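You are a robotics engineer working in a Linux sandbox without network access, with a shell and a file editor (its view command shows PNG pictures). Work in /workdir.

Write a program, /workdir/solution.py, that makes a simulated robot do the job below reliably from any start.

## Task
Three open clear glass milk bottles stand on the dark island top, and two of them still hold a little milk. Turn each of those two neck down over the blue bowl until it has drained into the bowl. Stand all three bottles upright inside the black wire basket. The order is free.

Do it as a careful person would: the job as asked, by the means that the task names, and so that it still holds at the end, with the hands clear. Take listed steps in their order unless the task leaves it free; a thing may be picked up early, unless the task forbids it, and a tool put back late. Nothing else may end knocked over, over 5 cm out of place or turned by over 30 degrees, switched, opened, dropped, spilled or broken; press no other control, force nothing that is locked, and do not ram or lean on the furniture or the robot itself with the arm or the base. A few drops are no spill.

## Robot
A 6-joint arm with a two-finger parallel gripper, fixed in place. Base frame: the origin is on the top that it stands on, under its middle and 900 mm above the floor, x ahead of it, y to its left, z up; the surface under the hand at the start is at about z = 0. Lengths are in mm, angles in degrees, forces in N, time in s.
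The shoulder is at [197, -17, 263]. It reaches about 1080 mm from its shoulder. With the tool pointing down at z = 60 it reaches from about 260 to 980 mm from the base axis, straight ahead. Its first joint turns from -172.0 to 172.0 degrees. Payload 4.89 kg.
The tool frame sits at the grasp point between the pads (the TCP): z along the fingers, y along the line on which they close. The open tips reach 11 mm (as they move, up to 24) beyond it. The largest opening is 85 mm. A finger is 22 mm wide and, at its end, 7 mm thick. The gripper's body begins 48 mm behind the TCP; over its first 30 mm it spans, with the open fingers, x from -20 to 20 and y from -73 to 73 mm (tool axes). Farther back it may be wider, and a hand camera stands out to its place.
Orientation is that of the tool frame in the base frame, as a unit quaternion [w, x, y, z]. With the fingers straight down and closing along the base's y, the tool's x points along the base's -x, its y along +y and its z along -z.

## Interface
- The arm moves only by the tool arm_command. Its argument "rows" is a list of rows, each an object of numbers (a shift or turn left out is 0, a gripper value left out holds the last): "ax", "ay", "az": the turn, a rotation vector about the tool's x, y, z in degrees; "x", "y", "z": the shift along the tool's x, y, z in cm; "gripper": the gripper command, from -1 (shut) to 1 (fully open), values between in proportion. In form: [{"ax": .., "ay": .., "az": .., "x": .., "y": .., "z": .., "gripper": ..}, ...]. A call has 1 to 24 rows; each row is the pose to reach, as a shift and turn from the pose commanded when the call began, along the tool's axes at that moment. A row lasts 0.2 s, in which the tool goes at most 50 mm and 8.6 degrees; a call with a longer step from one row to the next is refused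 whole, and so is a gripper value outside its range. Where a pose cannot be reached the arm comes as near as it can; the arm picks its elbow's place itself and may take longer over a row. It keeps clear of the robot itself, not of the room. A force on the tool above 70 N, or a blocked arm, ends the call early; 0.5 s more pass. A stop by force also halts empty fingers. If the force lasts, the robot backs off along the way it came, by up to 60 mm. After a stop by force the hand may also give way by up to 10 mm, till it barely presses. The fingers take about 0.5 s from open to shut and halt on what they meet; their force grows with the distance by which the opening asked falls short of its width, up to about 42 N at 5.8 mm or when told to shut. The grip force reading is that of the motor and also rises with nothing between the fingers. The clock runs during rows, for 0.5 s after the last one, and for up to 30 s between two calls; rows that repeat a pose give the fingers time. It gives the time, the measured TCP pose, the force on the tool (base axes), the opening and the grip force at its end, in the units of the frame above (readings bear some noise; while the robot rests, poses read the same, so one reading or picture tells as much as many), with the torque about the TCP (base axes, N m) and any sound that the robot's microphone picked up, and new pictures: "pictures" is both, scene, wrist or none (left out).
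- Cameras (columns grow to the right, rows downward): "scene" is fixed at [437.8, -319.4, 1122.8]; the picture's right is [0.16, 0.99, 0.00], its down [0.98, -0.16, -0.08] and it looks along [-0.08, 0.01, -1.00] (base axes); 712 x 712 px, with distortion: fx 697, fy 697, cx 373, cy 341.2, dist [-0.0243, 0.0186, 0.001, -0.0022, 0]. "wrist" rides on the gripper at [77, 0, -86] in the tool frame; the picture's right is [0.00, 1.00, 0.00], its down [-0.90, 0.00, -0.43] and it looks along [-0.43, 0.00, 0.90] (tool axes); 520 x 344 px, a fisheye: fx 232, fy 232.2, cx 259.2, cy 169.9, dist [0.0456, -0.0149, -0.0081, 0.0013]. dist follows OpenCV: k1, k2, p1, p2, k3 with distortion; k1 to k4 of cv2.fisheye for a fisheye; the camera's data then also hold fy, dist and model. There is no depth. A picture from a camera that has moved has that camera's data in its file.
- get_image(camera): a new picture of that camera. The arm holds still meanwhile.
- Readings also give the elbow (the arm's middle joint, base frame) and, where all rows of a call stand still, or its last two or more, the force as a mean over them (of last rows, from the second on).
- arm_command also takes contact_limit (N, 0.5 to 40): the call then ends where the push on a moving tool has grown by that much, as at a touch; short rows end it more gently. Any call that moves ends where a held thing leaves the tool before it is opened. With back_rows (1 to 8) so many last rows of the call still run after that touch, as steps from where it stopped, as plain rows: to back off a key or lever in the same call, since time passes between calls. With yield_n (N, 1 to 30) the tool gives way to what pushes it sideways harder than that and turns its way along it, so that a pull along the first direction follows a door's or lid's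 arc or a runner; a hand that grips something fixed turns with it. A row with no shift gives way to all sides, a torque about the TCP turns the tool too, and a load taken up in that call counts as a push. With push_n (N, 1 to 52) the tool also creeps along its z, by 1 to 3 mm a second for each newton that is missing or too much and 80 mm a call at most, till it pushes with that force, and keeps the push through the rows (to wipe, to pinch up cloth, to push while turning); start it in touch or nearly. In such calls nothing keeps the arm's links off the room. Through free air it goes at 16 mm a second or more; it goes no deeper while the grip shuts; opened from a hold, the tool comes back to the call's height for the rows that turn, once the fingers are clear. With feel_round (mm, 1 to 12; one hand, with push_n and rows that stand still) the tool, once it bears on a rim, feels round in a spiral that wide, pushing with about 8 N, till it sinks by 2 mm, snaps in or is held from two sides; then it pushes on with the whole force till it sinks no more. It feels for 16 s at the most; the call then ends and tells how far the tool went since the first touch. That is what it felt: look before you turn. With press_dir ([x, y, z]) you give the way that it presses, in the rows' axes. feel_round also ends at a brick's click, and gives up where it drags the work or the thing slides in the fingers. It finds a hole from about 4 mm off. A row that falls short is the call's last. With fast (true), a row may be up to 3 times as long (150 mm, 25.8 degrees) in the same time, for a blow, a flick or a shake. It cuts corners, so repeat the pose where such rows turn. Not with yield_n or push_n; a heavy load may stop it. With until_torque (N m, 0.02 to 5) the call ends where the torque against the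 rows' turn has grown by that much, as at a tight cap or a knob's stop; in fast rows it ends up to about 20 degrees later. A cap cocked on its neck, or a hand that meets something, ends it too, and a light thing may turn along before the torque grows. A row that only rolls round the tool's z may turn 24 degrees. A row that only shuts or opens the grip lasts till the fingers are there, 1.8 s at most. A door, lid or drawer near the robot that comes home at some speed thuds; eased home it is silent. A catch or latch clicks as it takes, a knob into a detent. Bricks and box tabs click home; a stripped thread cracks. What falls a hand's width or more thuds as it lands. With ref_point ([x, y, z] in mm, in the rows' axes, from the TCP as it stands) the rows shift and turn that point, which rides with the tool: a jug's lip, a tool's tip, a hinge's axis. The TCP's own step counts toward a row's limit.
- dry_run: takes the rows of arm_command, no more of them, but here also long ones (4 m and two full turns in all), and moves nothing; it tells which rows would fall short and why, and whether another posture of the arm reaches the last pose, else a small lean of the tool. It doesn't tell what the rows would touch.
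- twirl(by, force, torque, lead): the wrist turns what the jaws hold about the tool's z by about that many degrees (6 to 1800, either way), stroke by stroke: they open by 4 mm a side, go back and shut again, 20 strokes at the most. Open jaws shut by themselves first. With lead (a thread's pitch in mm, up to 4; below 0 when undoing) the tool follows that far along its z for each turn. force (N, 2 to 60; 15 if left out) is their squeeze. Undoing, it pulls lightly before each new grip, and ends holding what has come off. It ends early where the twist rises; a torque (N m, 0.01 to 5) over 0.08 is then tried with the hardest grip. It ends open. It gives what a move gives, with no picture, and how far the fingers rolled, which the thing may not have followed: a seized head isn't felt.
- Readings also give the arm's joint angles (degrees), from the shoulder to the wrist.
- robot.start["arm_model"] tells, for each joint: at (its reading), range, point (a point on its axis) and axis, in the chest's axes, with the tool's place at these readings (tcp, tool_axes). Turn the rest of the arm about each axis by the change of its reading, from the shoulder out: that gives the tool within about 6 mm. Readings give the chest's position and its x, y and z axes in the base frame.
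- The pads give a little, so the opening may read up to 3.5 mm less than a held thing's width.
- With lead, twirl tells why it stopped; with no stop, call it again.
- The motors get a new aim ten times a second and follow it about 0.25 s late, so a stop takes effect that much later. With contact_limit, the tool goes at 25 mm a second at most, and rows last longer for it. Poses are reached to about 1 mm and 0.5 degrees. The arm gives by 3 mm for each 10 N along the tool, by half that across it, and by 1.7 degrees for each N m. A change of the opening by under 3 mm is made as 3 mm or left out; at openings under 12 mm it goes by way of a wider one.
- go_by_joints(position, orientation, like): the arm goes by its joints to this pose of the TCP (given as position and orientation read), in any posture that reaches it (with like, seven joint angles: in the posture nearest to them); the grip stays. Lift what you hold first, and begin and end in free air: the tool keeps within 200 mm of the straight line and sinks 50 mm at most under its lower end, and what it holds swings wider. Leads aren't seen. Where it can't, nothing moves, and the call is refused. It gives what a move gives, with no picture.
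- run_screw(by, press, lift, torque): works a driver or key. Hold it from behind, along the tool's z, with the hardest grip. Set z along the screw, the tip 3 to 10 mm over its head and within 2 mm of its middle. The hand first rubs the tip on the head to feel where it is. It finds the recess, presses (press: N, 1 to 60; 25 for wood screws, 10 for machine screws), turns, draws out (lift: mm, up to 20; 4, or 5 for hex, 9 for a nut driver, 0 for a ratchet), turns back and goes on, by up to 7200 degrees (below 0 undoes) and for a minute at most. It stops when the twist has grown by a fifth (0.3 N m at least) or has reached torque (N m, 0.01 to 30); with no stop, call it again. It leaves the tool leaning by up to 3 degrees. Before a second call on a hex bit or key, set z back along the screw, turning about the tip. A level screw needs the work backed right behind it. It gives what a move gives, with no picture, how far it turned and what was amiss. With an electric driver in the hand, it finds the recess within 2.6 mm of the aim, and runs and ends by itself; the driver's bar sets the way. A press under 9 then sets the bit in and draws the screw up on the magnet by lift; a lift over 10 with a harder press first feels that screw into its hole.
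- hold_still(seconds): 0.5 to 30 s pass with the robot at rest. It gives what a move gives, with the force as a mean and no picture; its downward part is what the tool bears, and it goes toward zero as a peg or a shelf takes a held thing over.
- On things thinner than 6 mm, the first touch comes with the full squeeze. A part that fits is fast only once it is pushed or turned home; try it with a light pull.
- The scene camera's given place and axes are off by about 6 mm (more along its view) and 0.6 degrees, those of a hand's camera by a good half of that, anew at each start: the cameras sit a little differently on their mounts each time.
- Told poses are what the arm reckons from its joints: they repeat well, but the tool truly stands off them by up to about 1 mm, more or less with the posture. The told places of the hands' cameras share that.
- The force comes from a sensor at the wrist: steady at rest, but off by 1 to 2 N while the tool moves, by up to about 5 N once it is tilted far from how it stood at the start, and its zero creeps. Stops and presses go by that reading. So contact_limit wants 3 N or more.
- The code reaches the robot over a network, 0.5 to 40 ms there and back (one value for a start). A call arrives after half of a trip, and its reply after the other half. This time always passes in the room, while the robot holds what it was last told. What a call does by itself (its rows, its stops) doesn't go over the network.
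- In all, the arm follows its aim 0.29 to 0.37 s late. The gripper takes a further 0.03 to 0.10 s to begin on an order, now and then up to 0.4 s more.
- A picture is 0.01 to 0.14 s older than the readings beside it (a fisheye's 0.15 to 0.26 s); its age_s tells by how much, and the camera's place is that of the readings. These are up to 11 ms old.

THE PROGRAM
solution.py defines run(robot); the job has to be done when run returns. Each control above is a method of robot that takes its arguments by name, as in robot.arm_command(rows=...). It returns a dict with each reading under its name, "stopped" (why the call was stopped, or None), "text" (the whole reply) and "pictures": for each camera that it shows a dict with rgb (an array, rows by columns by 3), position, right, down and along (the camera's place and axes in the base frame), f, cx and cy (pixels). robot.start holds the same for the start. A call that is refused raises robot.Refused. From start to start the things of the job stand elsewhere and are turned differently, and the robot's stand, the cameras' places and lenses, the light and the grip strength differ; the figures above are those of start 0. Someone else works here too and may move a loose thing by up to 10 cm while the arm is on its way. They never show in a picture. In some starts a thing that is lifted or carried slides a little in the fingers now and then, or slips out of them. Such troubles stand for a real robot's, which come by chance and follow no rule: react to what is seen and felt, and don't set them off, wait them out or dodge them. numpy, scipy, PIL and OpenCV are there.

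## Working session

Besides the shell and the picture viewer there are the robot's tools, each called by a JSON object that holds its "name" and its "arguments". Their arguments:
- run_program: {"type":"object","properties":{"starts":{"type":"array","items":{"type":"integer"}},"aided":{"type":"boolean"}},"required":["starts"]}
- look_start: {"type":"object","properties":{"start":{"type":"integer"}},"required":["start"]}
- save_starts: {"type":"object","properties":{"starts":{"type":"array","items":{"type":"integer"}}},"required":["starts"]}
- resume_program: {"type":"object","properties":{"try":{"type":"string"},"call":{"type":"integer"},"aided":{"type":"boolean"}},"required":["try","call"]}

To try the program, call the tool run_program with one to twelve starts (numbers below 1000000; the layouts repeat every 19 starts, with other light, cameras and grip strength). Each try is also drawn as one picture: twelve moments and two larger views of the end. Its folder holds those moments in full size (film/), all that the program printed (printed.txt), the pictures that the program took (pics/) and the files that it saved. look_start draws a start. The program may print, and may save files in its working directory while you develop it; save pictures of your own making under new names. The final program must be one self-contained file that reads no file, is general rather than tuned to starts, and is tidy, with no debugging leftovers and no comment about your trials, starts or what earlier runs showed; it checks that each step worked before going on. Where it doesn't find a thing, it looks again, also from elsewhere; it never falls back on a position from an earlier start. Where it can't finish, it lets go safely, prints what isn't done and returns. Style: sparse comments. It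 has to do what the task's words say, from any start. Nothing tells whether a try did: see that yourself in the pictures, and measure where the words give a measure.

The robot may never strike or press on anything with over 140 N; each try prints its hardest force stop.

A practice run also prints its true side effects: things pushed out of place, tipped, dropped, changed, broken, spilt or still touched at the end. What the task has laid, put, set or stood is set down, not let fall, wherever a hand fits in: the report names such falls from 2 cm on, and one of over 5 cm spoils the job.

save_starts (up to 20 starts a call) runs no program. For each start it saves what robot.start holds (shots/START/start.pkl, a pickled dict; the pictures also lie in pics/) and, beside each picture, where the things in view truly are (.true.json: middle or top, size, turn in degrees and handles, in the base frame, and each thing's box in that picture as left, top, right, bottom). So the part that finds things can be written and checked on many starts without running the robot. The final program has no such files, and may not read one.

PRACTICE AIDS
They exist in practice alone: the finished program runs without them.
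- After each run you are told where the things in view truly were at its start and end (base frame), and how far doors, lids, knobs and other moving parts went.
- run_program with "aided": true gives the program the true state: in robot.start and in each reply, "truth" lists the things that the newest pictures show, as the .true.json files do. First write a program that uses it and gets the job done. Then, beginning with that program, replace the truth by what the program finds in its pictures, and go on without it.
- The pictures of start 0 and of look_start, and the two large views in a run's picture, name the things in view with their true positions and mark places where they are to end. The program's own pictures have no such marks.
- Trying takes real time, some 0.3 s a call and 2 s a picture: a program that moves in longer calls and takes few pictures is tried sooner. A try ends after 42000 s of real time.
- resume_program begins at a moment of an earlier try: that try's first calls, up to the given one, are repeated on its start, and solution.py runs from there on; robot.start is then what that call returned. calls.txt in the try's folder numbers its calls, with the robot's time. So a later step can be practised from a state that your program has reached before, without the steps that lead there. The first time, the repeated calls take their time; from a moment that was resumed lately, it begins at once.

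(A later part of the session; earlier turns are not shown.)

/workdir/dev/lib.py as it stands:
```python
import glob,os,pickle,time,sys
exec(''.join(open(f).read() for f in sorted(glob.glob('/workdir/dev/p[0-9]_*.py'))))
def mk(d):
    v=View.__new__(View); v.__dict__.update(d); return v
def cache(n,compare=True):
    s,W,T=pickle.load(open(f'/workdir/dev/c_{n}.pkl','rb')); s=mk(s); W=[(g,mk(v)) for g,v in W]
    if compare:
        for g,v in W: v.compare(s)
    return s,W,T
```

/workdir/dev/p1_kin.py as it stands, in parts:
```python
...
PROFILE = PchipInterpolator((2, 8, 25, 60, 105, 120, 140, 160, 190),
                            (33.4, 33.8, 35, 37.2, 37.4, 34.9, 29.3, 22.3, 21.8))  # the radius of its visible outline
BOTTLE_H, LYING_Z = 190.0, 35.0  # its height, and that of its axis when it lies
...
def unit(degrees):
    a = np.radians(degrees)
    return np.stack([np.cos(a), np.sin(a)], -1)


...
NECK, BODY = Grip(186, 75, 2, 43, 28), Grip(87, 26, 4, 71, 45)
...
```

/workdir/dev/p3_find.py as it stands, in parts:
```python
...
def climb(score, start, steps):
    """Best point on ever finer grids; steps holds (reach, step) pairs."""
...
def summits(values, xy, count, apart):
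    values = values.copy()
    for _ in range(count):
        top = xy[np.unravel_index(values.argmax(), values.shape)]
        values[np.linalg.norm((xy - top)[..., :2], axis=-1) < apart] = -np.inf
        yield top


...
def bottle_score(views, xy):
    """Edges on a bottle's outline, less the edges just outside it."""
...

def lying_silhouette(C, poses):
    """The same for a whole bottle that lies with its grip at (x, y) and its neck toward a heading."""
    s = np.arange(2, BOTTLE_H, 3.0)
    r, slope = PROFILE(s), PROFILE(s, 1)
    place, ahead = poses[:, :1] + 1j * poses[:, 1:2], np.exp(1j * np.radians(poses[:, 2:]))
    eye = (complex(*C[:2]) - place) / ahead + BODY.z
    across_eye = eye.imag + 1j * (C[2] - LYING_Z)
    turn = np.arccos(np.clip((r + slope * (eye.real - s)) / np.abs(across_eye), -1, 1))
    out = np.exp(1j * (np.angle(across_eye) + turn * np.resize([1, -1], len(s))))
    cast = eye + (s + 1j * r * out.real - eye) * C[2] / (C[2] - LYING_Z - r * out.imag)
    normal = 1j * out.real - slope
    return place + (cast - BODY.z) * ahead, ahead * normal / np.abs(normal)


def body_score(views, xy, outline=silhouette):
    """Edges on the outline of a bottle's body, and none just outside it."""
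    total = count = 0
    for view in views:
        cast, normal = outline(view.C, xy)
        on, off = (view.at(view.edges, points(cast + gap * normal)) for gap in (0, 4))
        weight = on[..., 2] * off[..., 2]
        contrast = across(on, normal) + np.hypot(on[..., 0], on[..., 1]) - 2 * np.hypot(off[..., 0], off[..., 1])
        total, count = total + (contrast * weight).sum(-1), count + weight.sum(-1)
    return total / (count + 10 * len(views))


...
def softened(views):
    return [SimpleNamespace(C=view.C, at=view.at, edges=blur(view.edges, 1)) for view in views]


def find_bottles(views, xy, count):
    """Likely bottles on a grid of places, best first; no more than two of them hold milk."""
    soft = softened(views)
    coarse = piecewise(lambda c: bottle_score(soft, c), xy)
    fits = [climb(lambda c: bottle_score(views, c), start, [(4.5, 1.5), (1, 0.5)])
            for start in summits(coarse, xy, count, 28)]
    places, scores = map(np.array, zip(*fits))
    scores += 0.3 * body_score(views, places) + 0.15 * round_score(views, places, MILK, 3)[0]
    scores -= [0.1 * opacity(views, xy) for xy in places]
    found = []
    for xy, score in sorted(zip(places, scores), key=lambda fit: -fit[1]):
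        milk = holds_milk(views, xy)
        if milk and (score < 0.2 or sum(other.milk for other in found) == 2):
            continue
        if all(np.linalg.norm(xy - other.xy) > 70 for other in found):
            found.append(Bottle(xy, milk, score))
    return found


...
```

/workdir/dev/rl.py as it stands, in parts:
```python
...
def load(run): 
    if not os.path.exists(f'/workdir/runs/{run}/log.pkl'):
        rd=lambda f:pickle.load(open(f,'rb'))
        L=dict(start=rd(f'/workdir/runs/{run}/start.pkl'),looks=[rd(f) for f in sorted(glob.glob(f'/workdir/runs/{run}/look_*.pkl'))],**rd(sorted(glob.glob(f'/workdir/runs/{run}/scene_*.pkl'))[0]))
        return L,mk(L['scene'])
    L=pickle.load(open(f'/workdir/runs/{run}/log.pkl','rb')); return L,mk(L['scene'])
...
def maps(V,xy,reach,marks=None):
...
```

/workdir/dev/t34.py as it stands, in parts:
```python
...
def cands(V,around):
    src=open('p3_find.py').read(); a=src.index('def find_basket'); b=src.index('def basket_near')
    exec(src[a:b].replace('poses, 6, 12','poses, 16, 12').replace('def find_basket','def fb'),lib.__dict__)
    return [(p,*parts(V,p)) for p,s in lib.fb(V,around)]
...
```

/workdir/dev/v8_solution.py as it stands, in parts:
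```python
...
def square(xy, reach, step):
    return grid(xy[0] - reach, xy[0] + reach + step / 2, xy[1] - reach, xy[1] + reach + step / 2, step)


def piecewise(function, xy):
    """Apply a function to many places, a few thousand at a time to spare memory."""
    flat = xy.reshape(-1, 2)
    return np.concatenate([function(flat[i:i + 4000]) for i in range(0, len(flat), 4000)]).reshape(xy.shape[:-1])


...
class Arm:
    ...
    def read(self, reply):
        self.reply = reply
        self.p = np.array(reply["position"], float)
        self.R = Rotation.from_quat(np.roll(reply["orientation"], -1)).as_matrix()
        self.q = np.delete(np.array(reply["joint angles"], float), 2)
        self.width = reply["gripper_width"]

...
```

```bash
cd /workdir/dev; cat >> rl.py <<'E'
def searches():
    for f in sorted(glob.glob('/workdir/dev/srch_*.pkl')):
        c=pickle.load(open(f,'rb')); c['V']=[mk(v) for v in c['V']]
        for v in c['V']: v.rgb=np.float32(v.rgb); v.mask=np.float32(v.mask)
        c['name']=f"{c['run']}_{c['k']}"; yield c
E
cat > t66.py <<'E'
from rl import *
# rank of the true upright place among coarse summits, for a few coarse scores
for c in searches():
    if c['t']['tilt']>10: continue
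    V=c['V'][:c['n']]; xy=square(c['xy'],128,4); tr=np.array(c['t']['centre'][:2]); soft=softened(V)
    a=piecewise(lambda p:bottle_score(soft,p),xy); t0=time.time(); b=piecewise(lambda p:body_score(soft,p),xy); dt=time.time()-t0
    def rank(v,apart):
        for i,s in enumerate(summits(v,xy,40,apart)):
            if np.abs(s-tr).max()<5.5: return i
    p,s=climb(lambda p:bottle_score(V,p),tr,[(3,1)])
    print(c['name'],'now',rank(a,28),'apart14',rank(a,14),'+body',rank(a+.3*b,28),rank(a+.3*b,14),'score %.2f'%(s+.3*body_score(V,p[None])[0]),'%.1fs'%dt)
E
python3 t66.py; cat > t67.py <<'E'
from rl import *
for c in searches():
    if c['t']['tilt']<10: continue
    V=c['V'][:c['n']]; t=c['t']; soft=softened(V); H=np.arange(0,360,5)
    h=(t['yaw']-90)%360; tr=np.r_[np.array(t['centre'][:2])-8*unit(h),h]
    f=lambda V: (lambda p:body_score(V,p,lying_silhouette))
    p,s=climb(f(V),tr,[((4,4,4),1)])
    xy=square(c['xy'],220,5)
    co=np.stack([piecewise(lambda p:body_score(soft,np.c_[p,np.full(len(p),k)],lying_silhouette),xy) for k in H],-1)
    P=np.dstack([xy,H[co.argmax(-1)]]); r={}
    for apart in (8,15):
        r[apart]=next((i for i,q in enumerate(summits(co.max(-1),P,80,apart)) if np.abs(q-p)[:2].max()<13 and abs((q[2]-p[2]+180)%360-180)<7),None)
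    print(c['name'],tr,p-tr,'true %.2f'%s,'8v %.2f'%climb(f(c['V']),tr,[((4,4,4),1)])[1],r,'coarse top %.2f'%co.max(), 'soft at true %.2f'%f(soft)(p[None])[0])
E
python3 t67.py
```

```text
019_start12_12 now 0 apart14 0 +body 0 0 score 0.27 0.5s
019_start14_29 now 0 apart14 0 +body 0 0 score 0.31 0.5s
019_start16_16 now 0 apart14 0 +body 0 0 score 0.31 0.4s
019_start16_61 now 0 apart14 0 +body 0 0 score 0.32 0.4s
019_start9_18 now 0 apart14 0 +body 0 0 score 0.26 0.4s
019_start9_67 now 0 apart14 0 +body 0 0 score 0.18 0.4s
019_start9_93 now 0 apart14 0 +body 0 0 score 0.22 0.4s
020_start13_29 now 0 apart14 0 +body 0 0 score 0.24 0.6s
020_start13_92 now 0 apart14 0 +body 0 0 score 0.29 0.5s
020_start15_50 now 0 apart14 0 +body 0 0 score 0.30 0.5s
020_start16_23 now 2 apart14 2 +body 0 0 score 0.16 0.6s
020_start16_35 now 0 apart14 0 +body 0 0 score 0.19 0.6s
020_start17_12 now 1 apart14 1 +body 0 0 score 0.33 0.6s
020_start4_12 now 0 apart14 0 +body 0 0 score 0.28 0.6s
023_start0_38 now 16 apart14 2 +body 1 1 score 0.29 0.6s
023_start0_59 now 1 apart14 1 +body 1 1 score 0.25 0.6s
023_start17_27 now 1 apart14 1 +body 0 0 score 0.34 0.6s
023_start0_15 [564.4 -21.3 115. ] [ 1. -1. -1.] true 0.15 8v 0.12 {8: 1, 15: 2} coarse top 0.10 soft at true 0.11
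023_start0_64 [ 397.9 -327.9   82. ] [-3. -4. -4.] true -0.07 8v -0.09 {8: None, 15: None} coarse top 0.05 soft at true -0.05
023_start10_17 [398.9 -25.4 170. ] [ 4. -1. -2.] true 0.19 8v 0.20 {8: 1, 15: 1} coarse top 0.16 soft at true 0.15
023_start11_14 [ 462.  -150.9  181. ] [1. 0. 1.] true 0.33 8v 0.36 {8: 3, 15: 2} coarse top 0.18 soft at true 0.23
023_start11_22 [ 460.  -149.1  179. ] [1. 1. 3.] true 0.39 8v 0.39 {8: 0, 15: 0} coarse top 0.17 soft at true 0.29
023_start13_14 [ 409.6 -180.4  235. ] [ 1.  0. -1.] true 0.31 8v 0.33 {8: 2, 15: 2} coarse top 0.23 soft at true 0.23
023_start13_26 [ 439.5 -215.9   79. ] [ 1.  3. -4.] true 0.01 8v 0.02 {8: None, 15: None} coarse top 0.20 soft at true 0.02
023_start17_17 [ 495.6 -185.    22. ] [ 1. -2.  4.] true 0.02 8v 0.03 {8: None, 15: None} coarse top 0.21 soft at true 0.03
023_start1_14 [390.6 171.6 235. ] [1. 3. 3.] true 0.25 8v 0.30 {8: 0, 15: 0} coarse top 0.17 soft at true 0.19
023_start3_14 [ 546.5 -210.7   36. ] [-2. -2.  4.] true 0.06 8v 0.05 {8: None, 15: None} coarse top 0.21 soft at true 0.04
023_start6_14 [ 527.1 -160.9   98. ] [3. 4. 2.] true -0.00 8v -0.01 {8: None, 15: None} coarse top 0.21 soft at true -0.02
023_start6_26 [ 166.9 -239.1   40. ] [-4.  4. -2.] true -0.24 8v -0.26 {8: None, 15: None} coarse top 0.06 soft at true -0.19
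```

```bash
cd /workdir/dev; python3 - <<'E'
s=open('p3_find.py').read()
old=s[s.index("def lying_silhouette"):s.index("def body_score")]
new='''def lying_silhouette(C, poses):
    """The same all round a bottle that lies with its middle at (x, y) and its neck toward a heading."""
    side, arc = np.arange(5, 186, 6), np.linspace(0.8, -0.8, 9)
    s = np.r_[side, np.full(5, BOTTLE_H - 1), side[::-1], np.full(9, 1)]
    share = np.r_[np.ones(len(side)), arc[::2], -np.ones(len(side)), -arc]
    r, slope = PROFILE(s), PROFILE(s, 1)
    place, ahead = poses[:, :1] + 1j * poses[:, 1:2], np.exp(1j * np.radians(poses[:, 2:]))
    eye = (complex(*C[:2]) - place) / ahead + BODY.z
    radial = eye.imag + 1j * (C[2] - LYING_Z)
    turn = np.arccos(np.clip((r + slope * (eye.real - s)) / np.abs(radial), -1, 1))
    facing = (eye.real - s) * (s - BODY.z) > 0
    out = np.exp(1j * (np.angle(radial) + np.where(facing, np.pi - share * (np.pi - turn), share * turn)))
    cast = (eye + (s + 1j * r * out.real - eye) * C[2] / (C[2] - LYING_Z - r * out.imag) - BODY.z) * ahead
    along = np.gradient(cast, axis=1)
    return place + cast, -1j * along / np.abs(along)


'''
s=s.replace(old,new)
s=s.replace('''    coarse = piecewise(lambda c: bottle_score(soft, c), xy)
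''','''    coarse = piecewise(lambda c: bottle_score(soft, c), xy)
''')
open('p3_find.py','w').write(s)
E
cat > t67.py <<'E'
from rl import *
ims=[]
for c in searches():
    if c['t']['tilt']<10: continue
    V=c['V']; t=c['t']
    f=lambda V: (lambda p:body_score(V,p,lying_silhouette))
    fits=[(climb(f(V),tr,[((3,3,3),1)]),tr) for h in (t['yaw']-90,t['yaw']+90) for tr in [np.r_[np.array(t['centre'][:2])-8*unit(h),h]]]
    (p,s),tr=max(fits,key=lambda x:x[0][1]); a=unit(p[2])
    al=[climb(f(V),p+np.r_[a*d,0],[((1.5,1.5,1.5),1.5)])[1] for d in range(-40,41,8)]
    fl=max(climb(f(V),p+np.r_[a*d,180],[((1.5,1.5,1.5),1.5)])[1] for d in range(-80,81,8))
    print(c['name'].ljust(16),np.round(p[2]%360),p-tr,'%.2f 4v %.2f'%(s,f(V[:4])(p[None])[0]),np.int32(np.round(np.array(al)*100)),'flip %.2f'%fl)
    if c['name'] in('023_start6_26','023_start0_64'):
        ims.append(maps(V[:4],p[:2],190,lambda v:[(lying_silhouette(v.C,p[None])[0][0],(255,0,0)),((lambda c,n:c+6*n)(*lying_silhouette(v.C,p[None]))[0][::3],(0,255,0))]))
cv2.imwrite('a.png',np.vstack(ims)[...,::-1])
E
python3 t67.py
```

```text
023_start0_15    114.0 [ 2. -3. -1.] 0.06 4v 0.08 [ 0  1  1  1  5  6  3 -2 -3 -6 -9] flip 0.03
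023_start0_64    263.0 [-1.  3.  1.] 0.12 4v 0.07 [-13  -8  -9 -10   0  12   9  -5  -8 -10 -10] flip -0.02
023_start10_17   167.0 [ 1. -2. -3.] 0.18 4v 0.18 [ 7 12 14 10 13 18 12  7  3 -2 -7] flip 0.13
023_start11_14   182.0 [0. 0. 1.] 0.30 4v 0.28 [ 3  8 10 12 17 30 20  8  6  2 -4] flip 0.14
023_start11_22   182.0 [0. 1. 3.] 0.31 4v 0.31 [ 8 13 17 16 19 31 18 12  6 -1 -3] flip 0.18
023_start13_14   234.0 [ 1.  1. -1.] 0.30 4v 0.27 [ 3  8  8 12 21 30 18  4  0 -4 -5] flip 0.14
023_start13_26   259.0 [1. 2. 0.] 0.35 4v 0.31 [ 2  9 11 15 23 35 23 13  7  3 -3] flip 0.17
023_start17_17   199.0 [ 1.  0. -3.] 0.33 4v 0.32 [ 1  7  8 11 23 33 17  6  3 -1 -3] flip 0.14
023_start1_14    238.0 [0. 2. 3.] 0.25 4v 0.20 [11  9 10 15 14 25 22 10  7  4  0] flip 0.08
023_start3_14    219.0 [1. 1. 3.] 0.30 4v 0.28 [ 2  5 10 12 25 30 22 12  7  3 -3] flip 0.10
023_start6_14    279.0 [ 1. -1.  1.] 0.23 4v 0.22 [ 4  6 10  9 17 23 14  5  2 -3 -4] flip 0.14
023_start6_26    222.0 [1. 2. 2.] -0.08 4v -0.09 [-21 -21 -20 -18 -16  -8 -13 -21 -20 -24 -24] flip -0.15
```

View /workdir/dev/a.png

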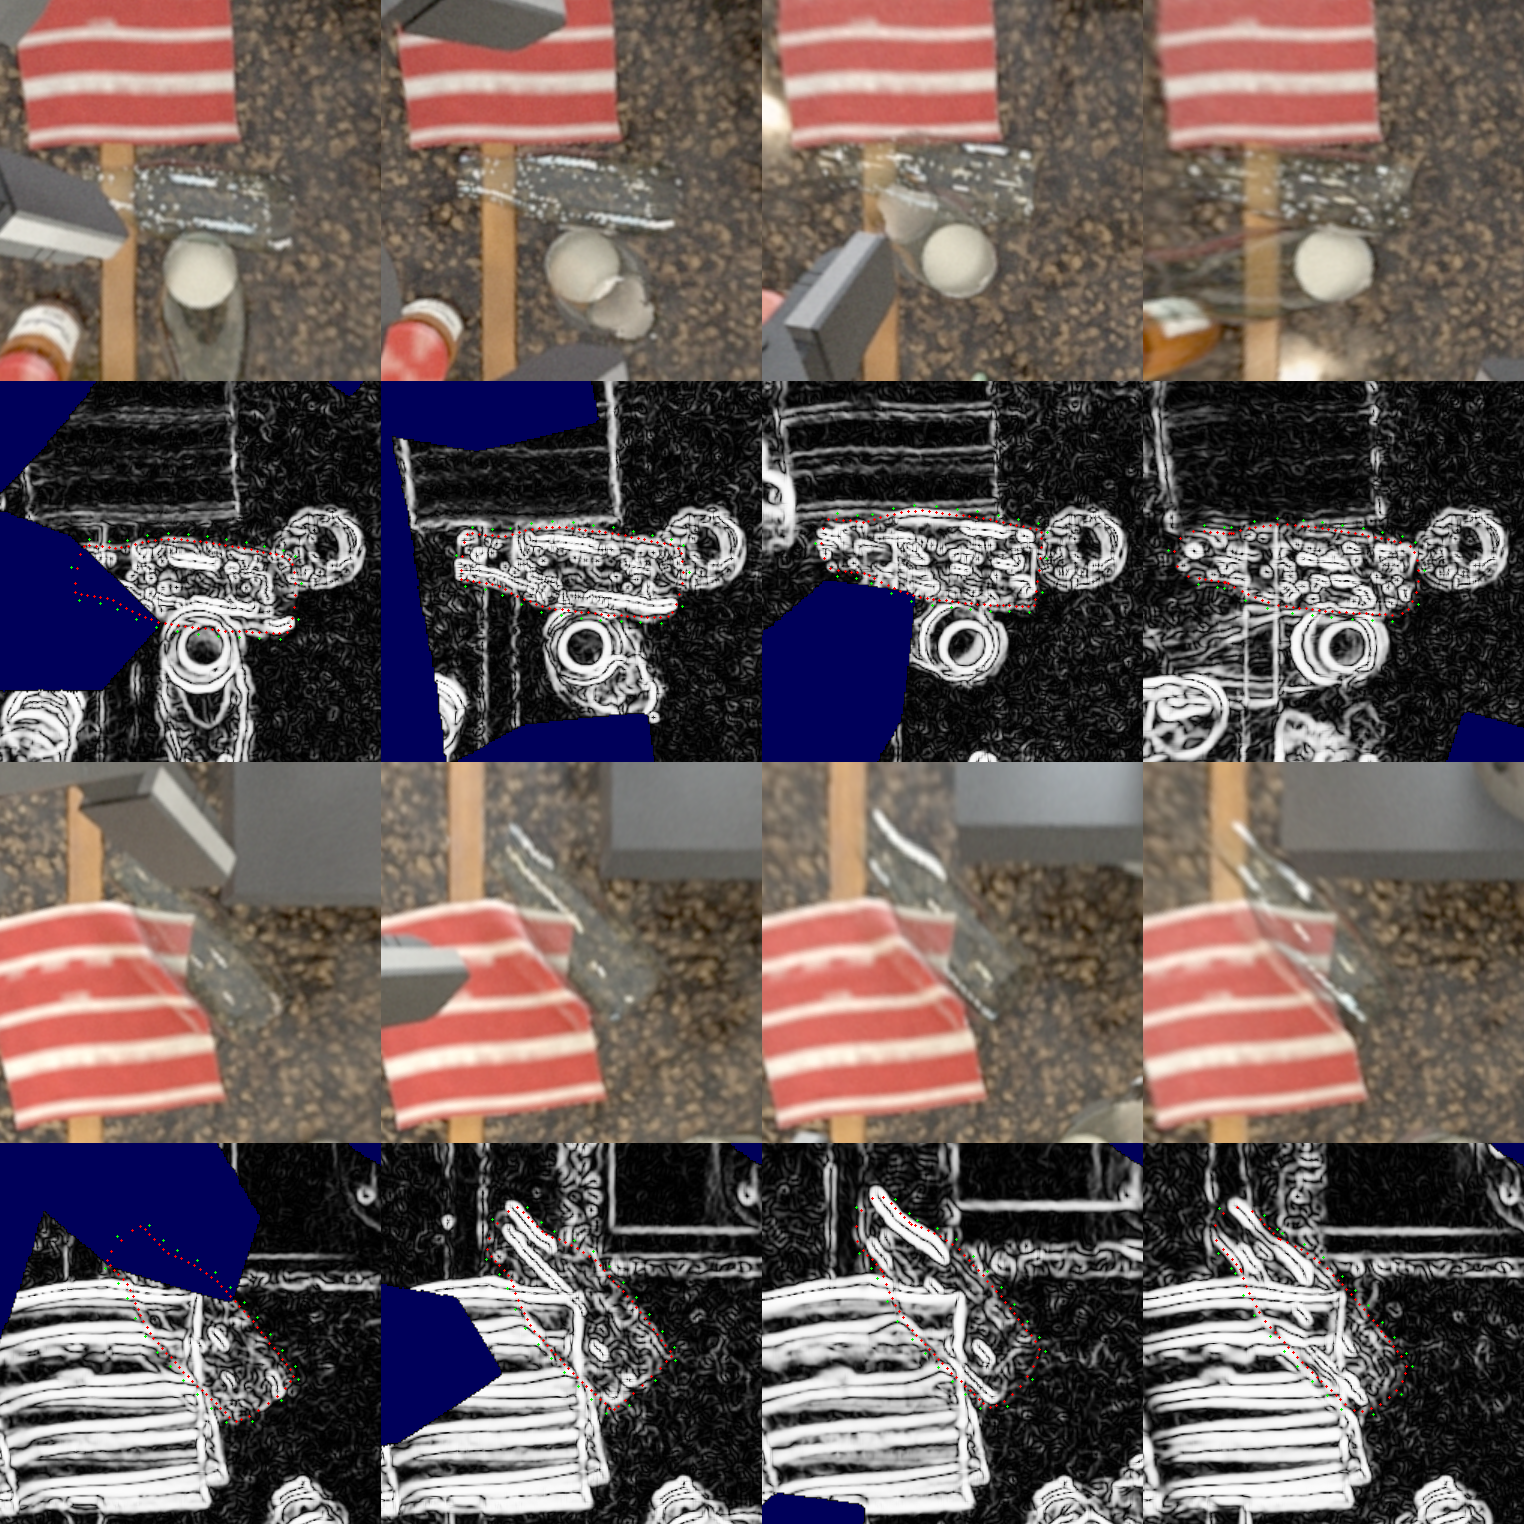

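```bash
cd /workdir/dev; ls; cat build.sh; wc -l p*_*.py; md5sum ../solution.py v8_solution.py
```

```text
a.png
base.py
basket_mean.npy
bk_c.pkl
bk_s.pkl
build.sh
c_19.pkl
c_20.pkl
c_21.pkl
c_22.pkl
c_23.pkl
c_24.pkl
c_25.pkl
c_26.pkl
c_27.pkl
c_28.pkl
c_29.pkl
c_30.pkl
c_31.pkl
c_32.pkl
c_33.pkl
c_34.pkl
c_35.pkl
c_36.pkl
c_37.pkl
ca.pkl
cands.pkl
cb.pkl
close.pkl
close2.pkl
close3.pkl
det.py
dump.py
ends.py
ex1.py
ex2.py
ex3.py
ex4.py
ex5.py
ex6.py
ex7.py
ex8.py
ex9.py
fall.py
held.pkl
high.py
hook.py
hook2.py
lib.py
mkclose.py
mkheld.py
mkrooms.py
mock.py
moves.py
o1.txt
o2.txt
p1_kin.py
p2_vision.py
p3_find.py
p4_arm.py
p5_plan.py
p6_job.py
pick.py
prep.py
r_19.pkl
r_20.pkl
r_21.pkl
r_22.pkl
r_23.pkl
r_24.pkl
r_25.pkl
r_26.pkl
r_27.pkl
r_28.pkl
r_29.pkl
r_30.pkl
r_31.pkl
r_32.pkl
r_33.pkl
r_34.pkl
r_35.pkl
r_36.pkl
r_37.pkl
rl.py
s67.pkl
sheet.py
srch_019_start12_012.pkl
srch_019_start14_029.pkl
srch_019_start16_016.pkl
srch_019_start16_061.pkl
srch_019_start9_018.pkl
srch_019_start9_067.pkl
srch_019_start9_093.pkl
srch_020_start13_029.pkl
srch_020_start13_092.pkl
srch_020_start15_050.pkl
srch_020_start16_023.pkl
srch_020_start16_035.pkl
srch_020_start17_012.pkl
srch_020_start4_012.pkl
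srch_023_start0_015.pkl
srch_023_start0_038.pkl
srch_023_start0_059.pkl
srch_023_start0_064.pkl
srch_023_start10_017.pkl
srch_023_start11_014.pkl
srch_023_start11_022.pkl
srch_023_start13_014.pkl
srch_023_start13_026.pkl
srch_023_start17_017.pkl
srch_023_start17_027.pkl
srch_023_start1_014.pkl
srch_023_start3_014.pkl
srch_023_start6_014.pkl
srch_023_start6_026.pkl
stress.py
strip.py
sv.pkl
t1.py
t10.py
t11.py
t12.py
t13.py
t14.py
t15.py
t16.py
t17.py
t18.py
t19.py
t2.py
t20.py
t21.py
t22.py
t23.py
t24.py
t25.py
t26.py
t27.py
t28.py
t29.py
t3.py
t30.py
t31.py
t32.py
t33.py
t34.py
t35.py
t36.py
t37.py
t38.py
t39.py
t4.py
t40.py
t41.py
t42.py
t43.py
t44.py
t45.py
t46.py
t47.py
t48.py
t49.py
t5.py
t50.py
t51.py
t52.py
t53.py
t54.py
t55.py
t56.py
t57.py
t58.py
t59.py
t6.py
t60.py
t61.py
t62.py
t63.py
t64.py
t65.py
t66.py
t67.py
t7.py
t8.py
t9.py
v1
v2
v3
v4
v5
v6
v7
v8
v8_solution.py
vis.py
z.py
cd /workdir/dev; cat p[0-9]_*.py $1 > ../solution.py
  177 p1_kin.py
  248 p2_vision.py
  288 p3_find.py
   65 p4_arm.py
  268 p5_plan.py
  363 p6_job.py
 1409 total
e0d3cc05e5af8eb1cf4e194cbf551af7  ../solution.py
e0d3cc05e5af8eb1cf4e194cbf551af7  v8_solution.py
```

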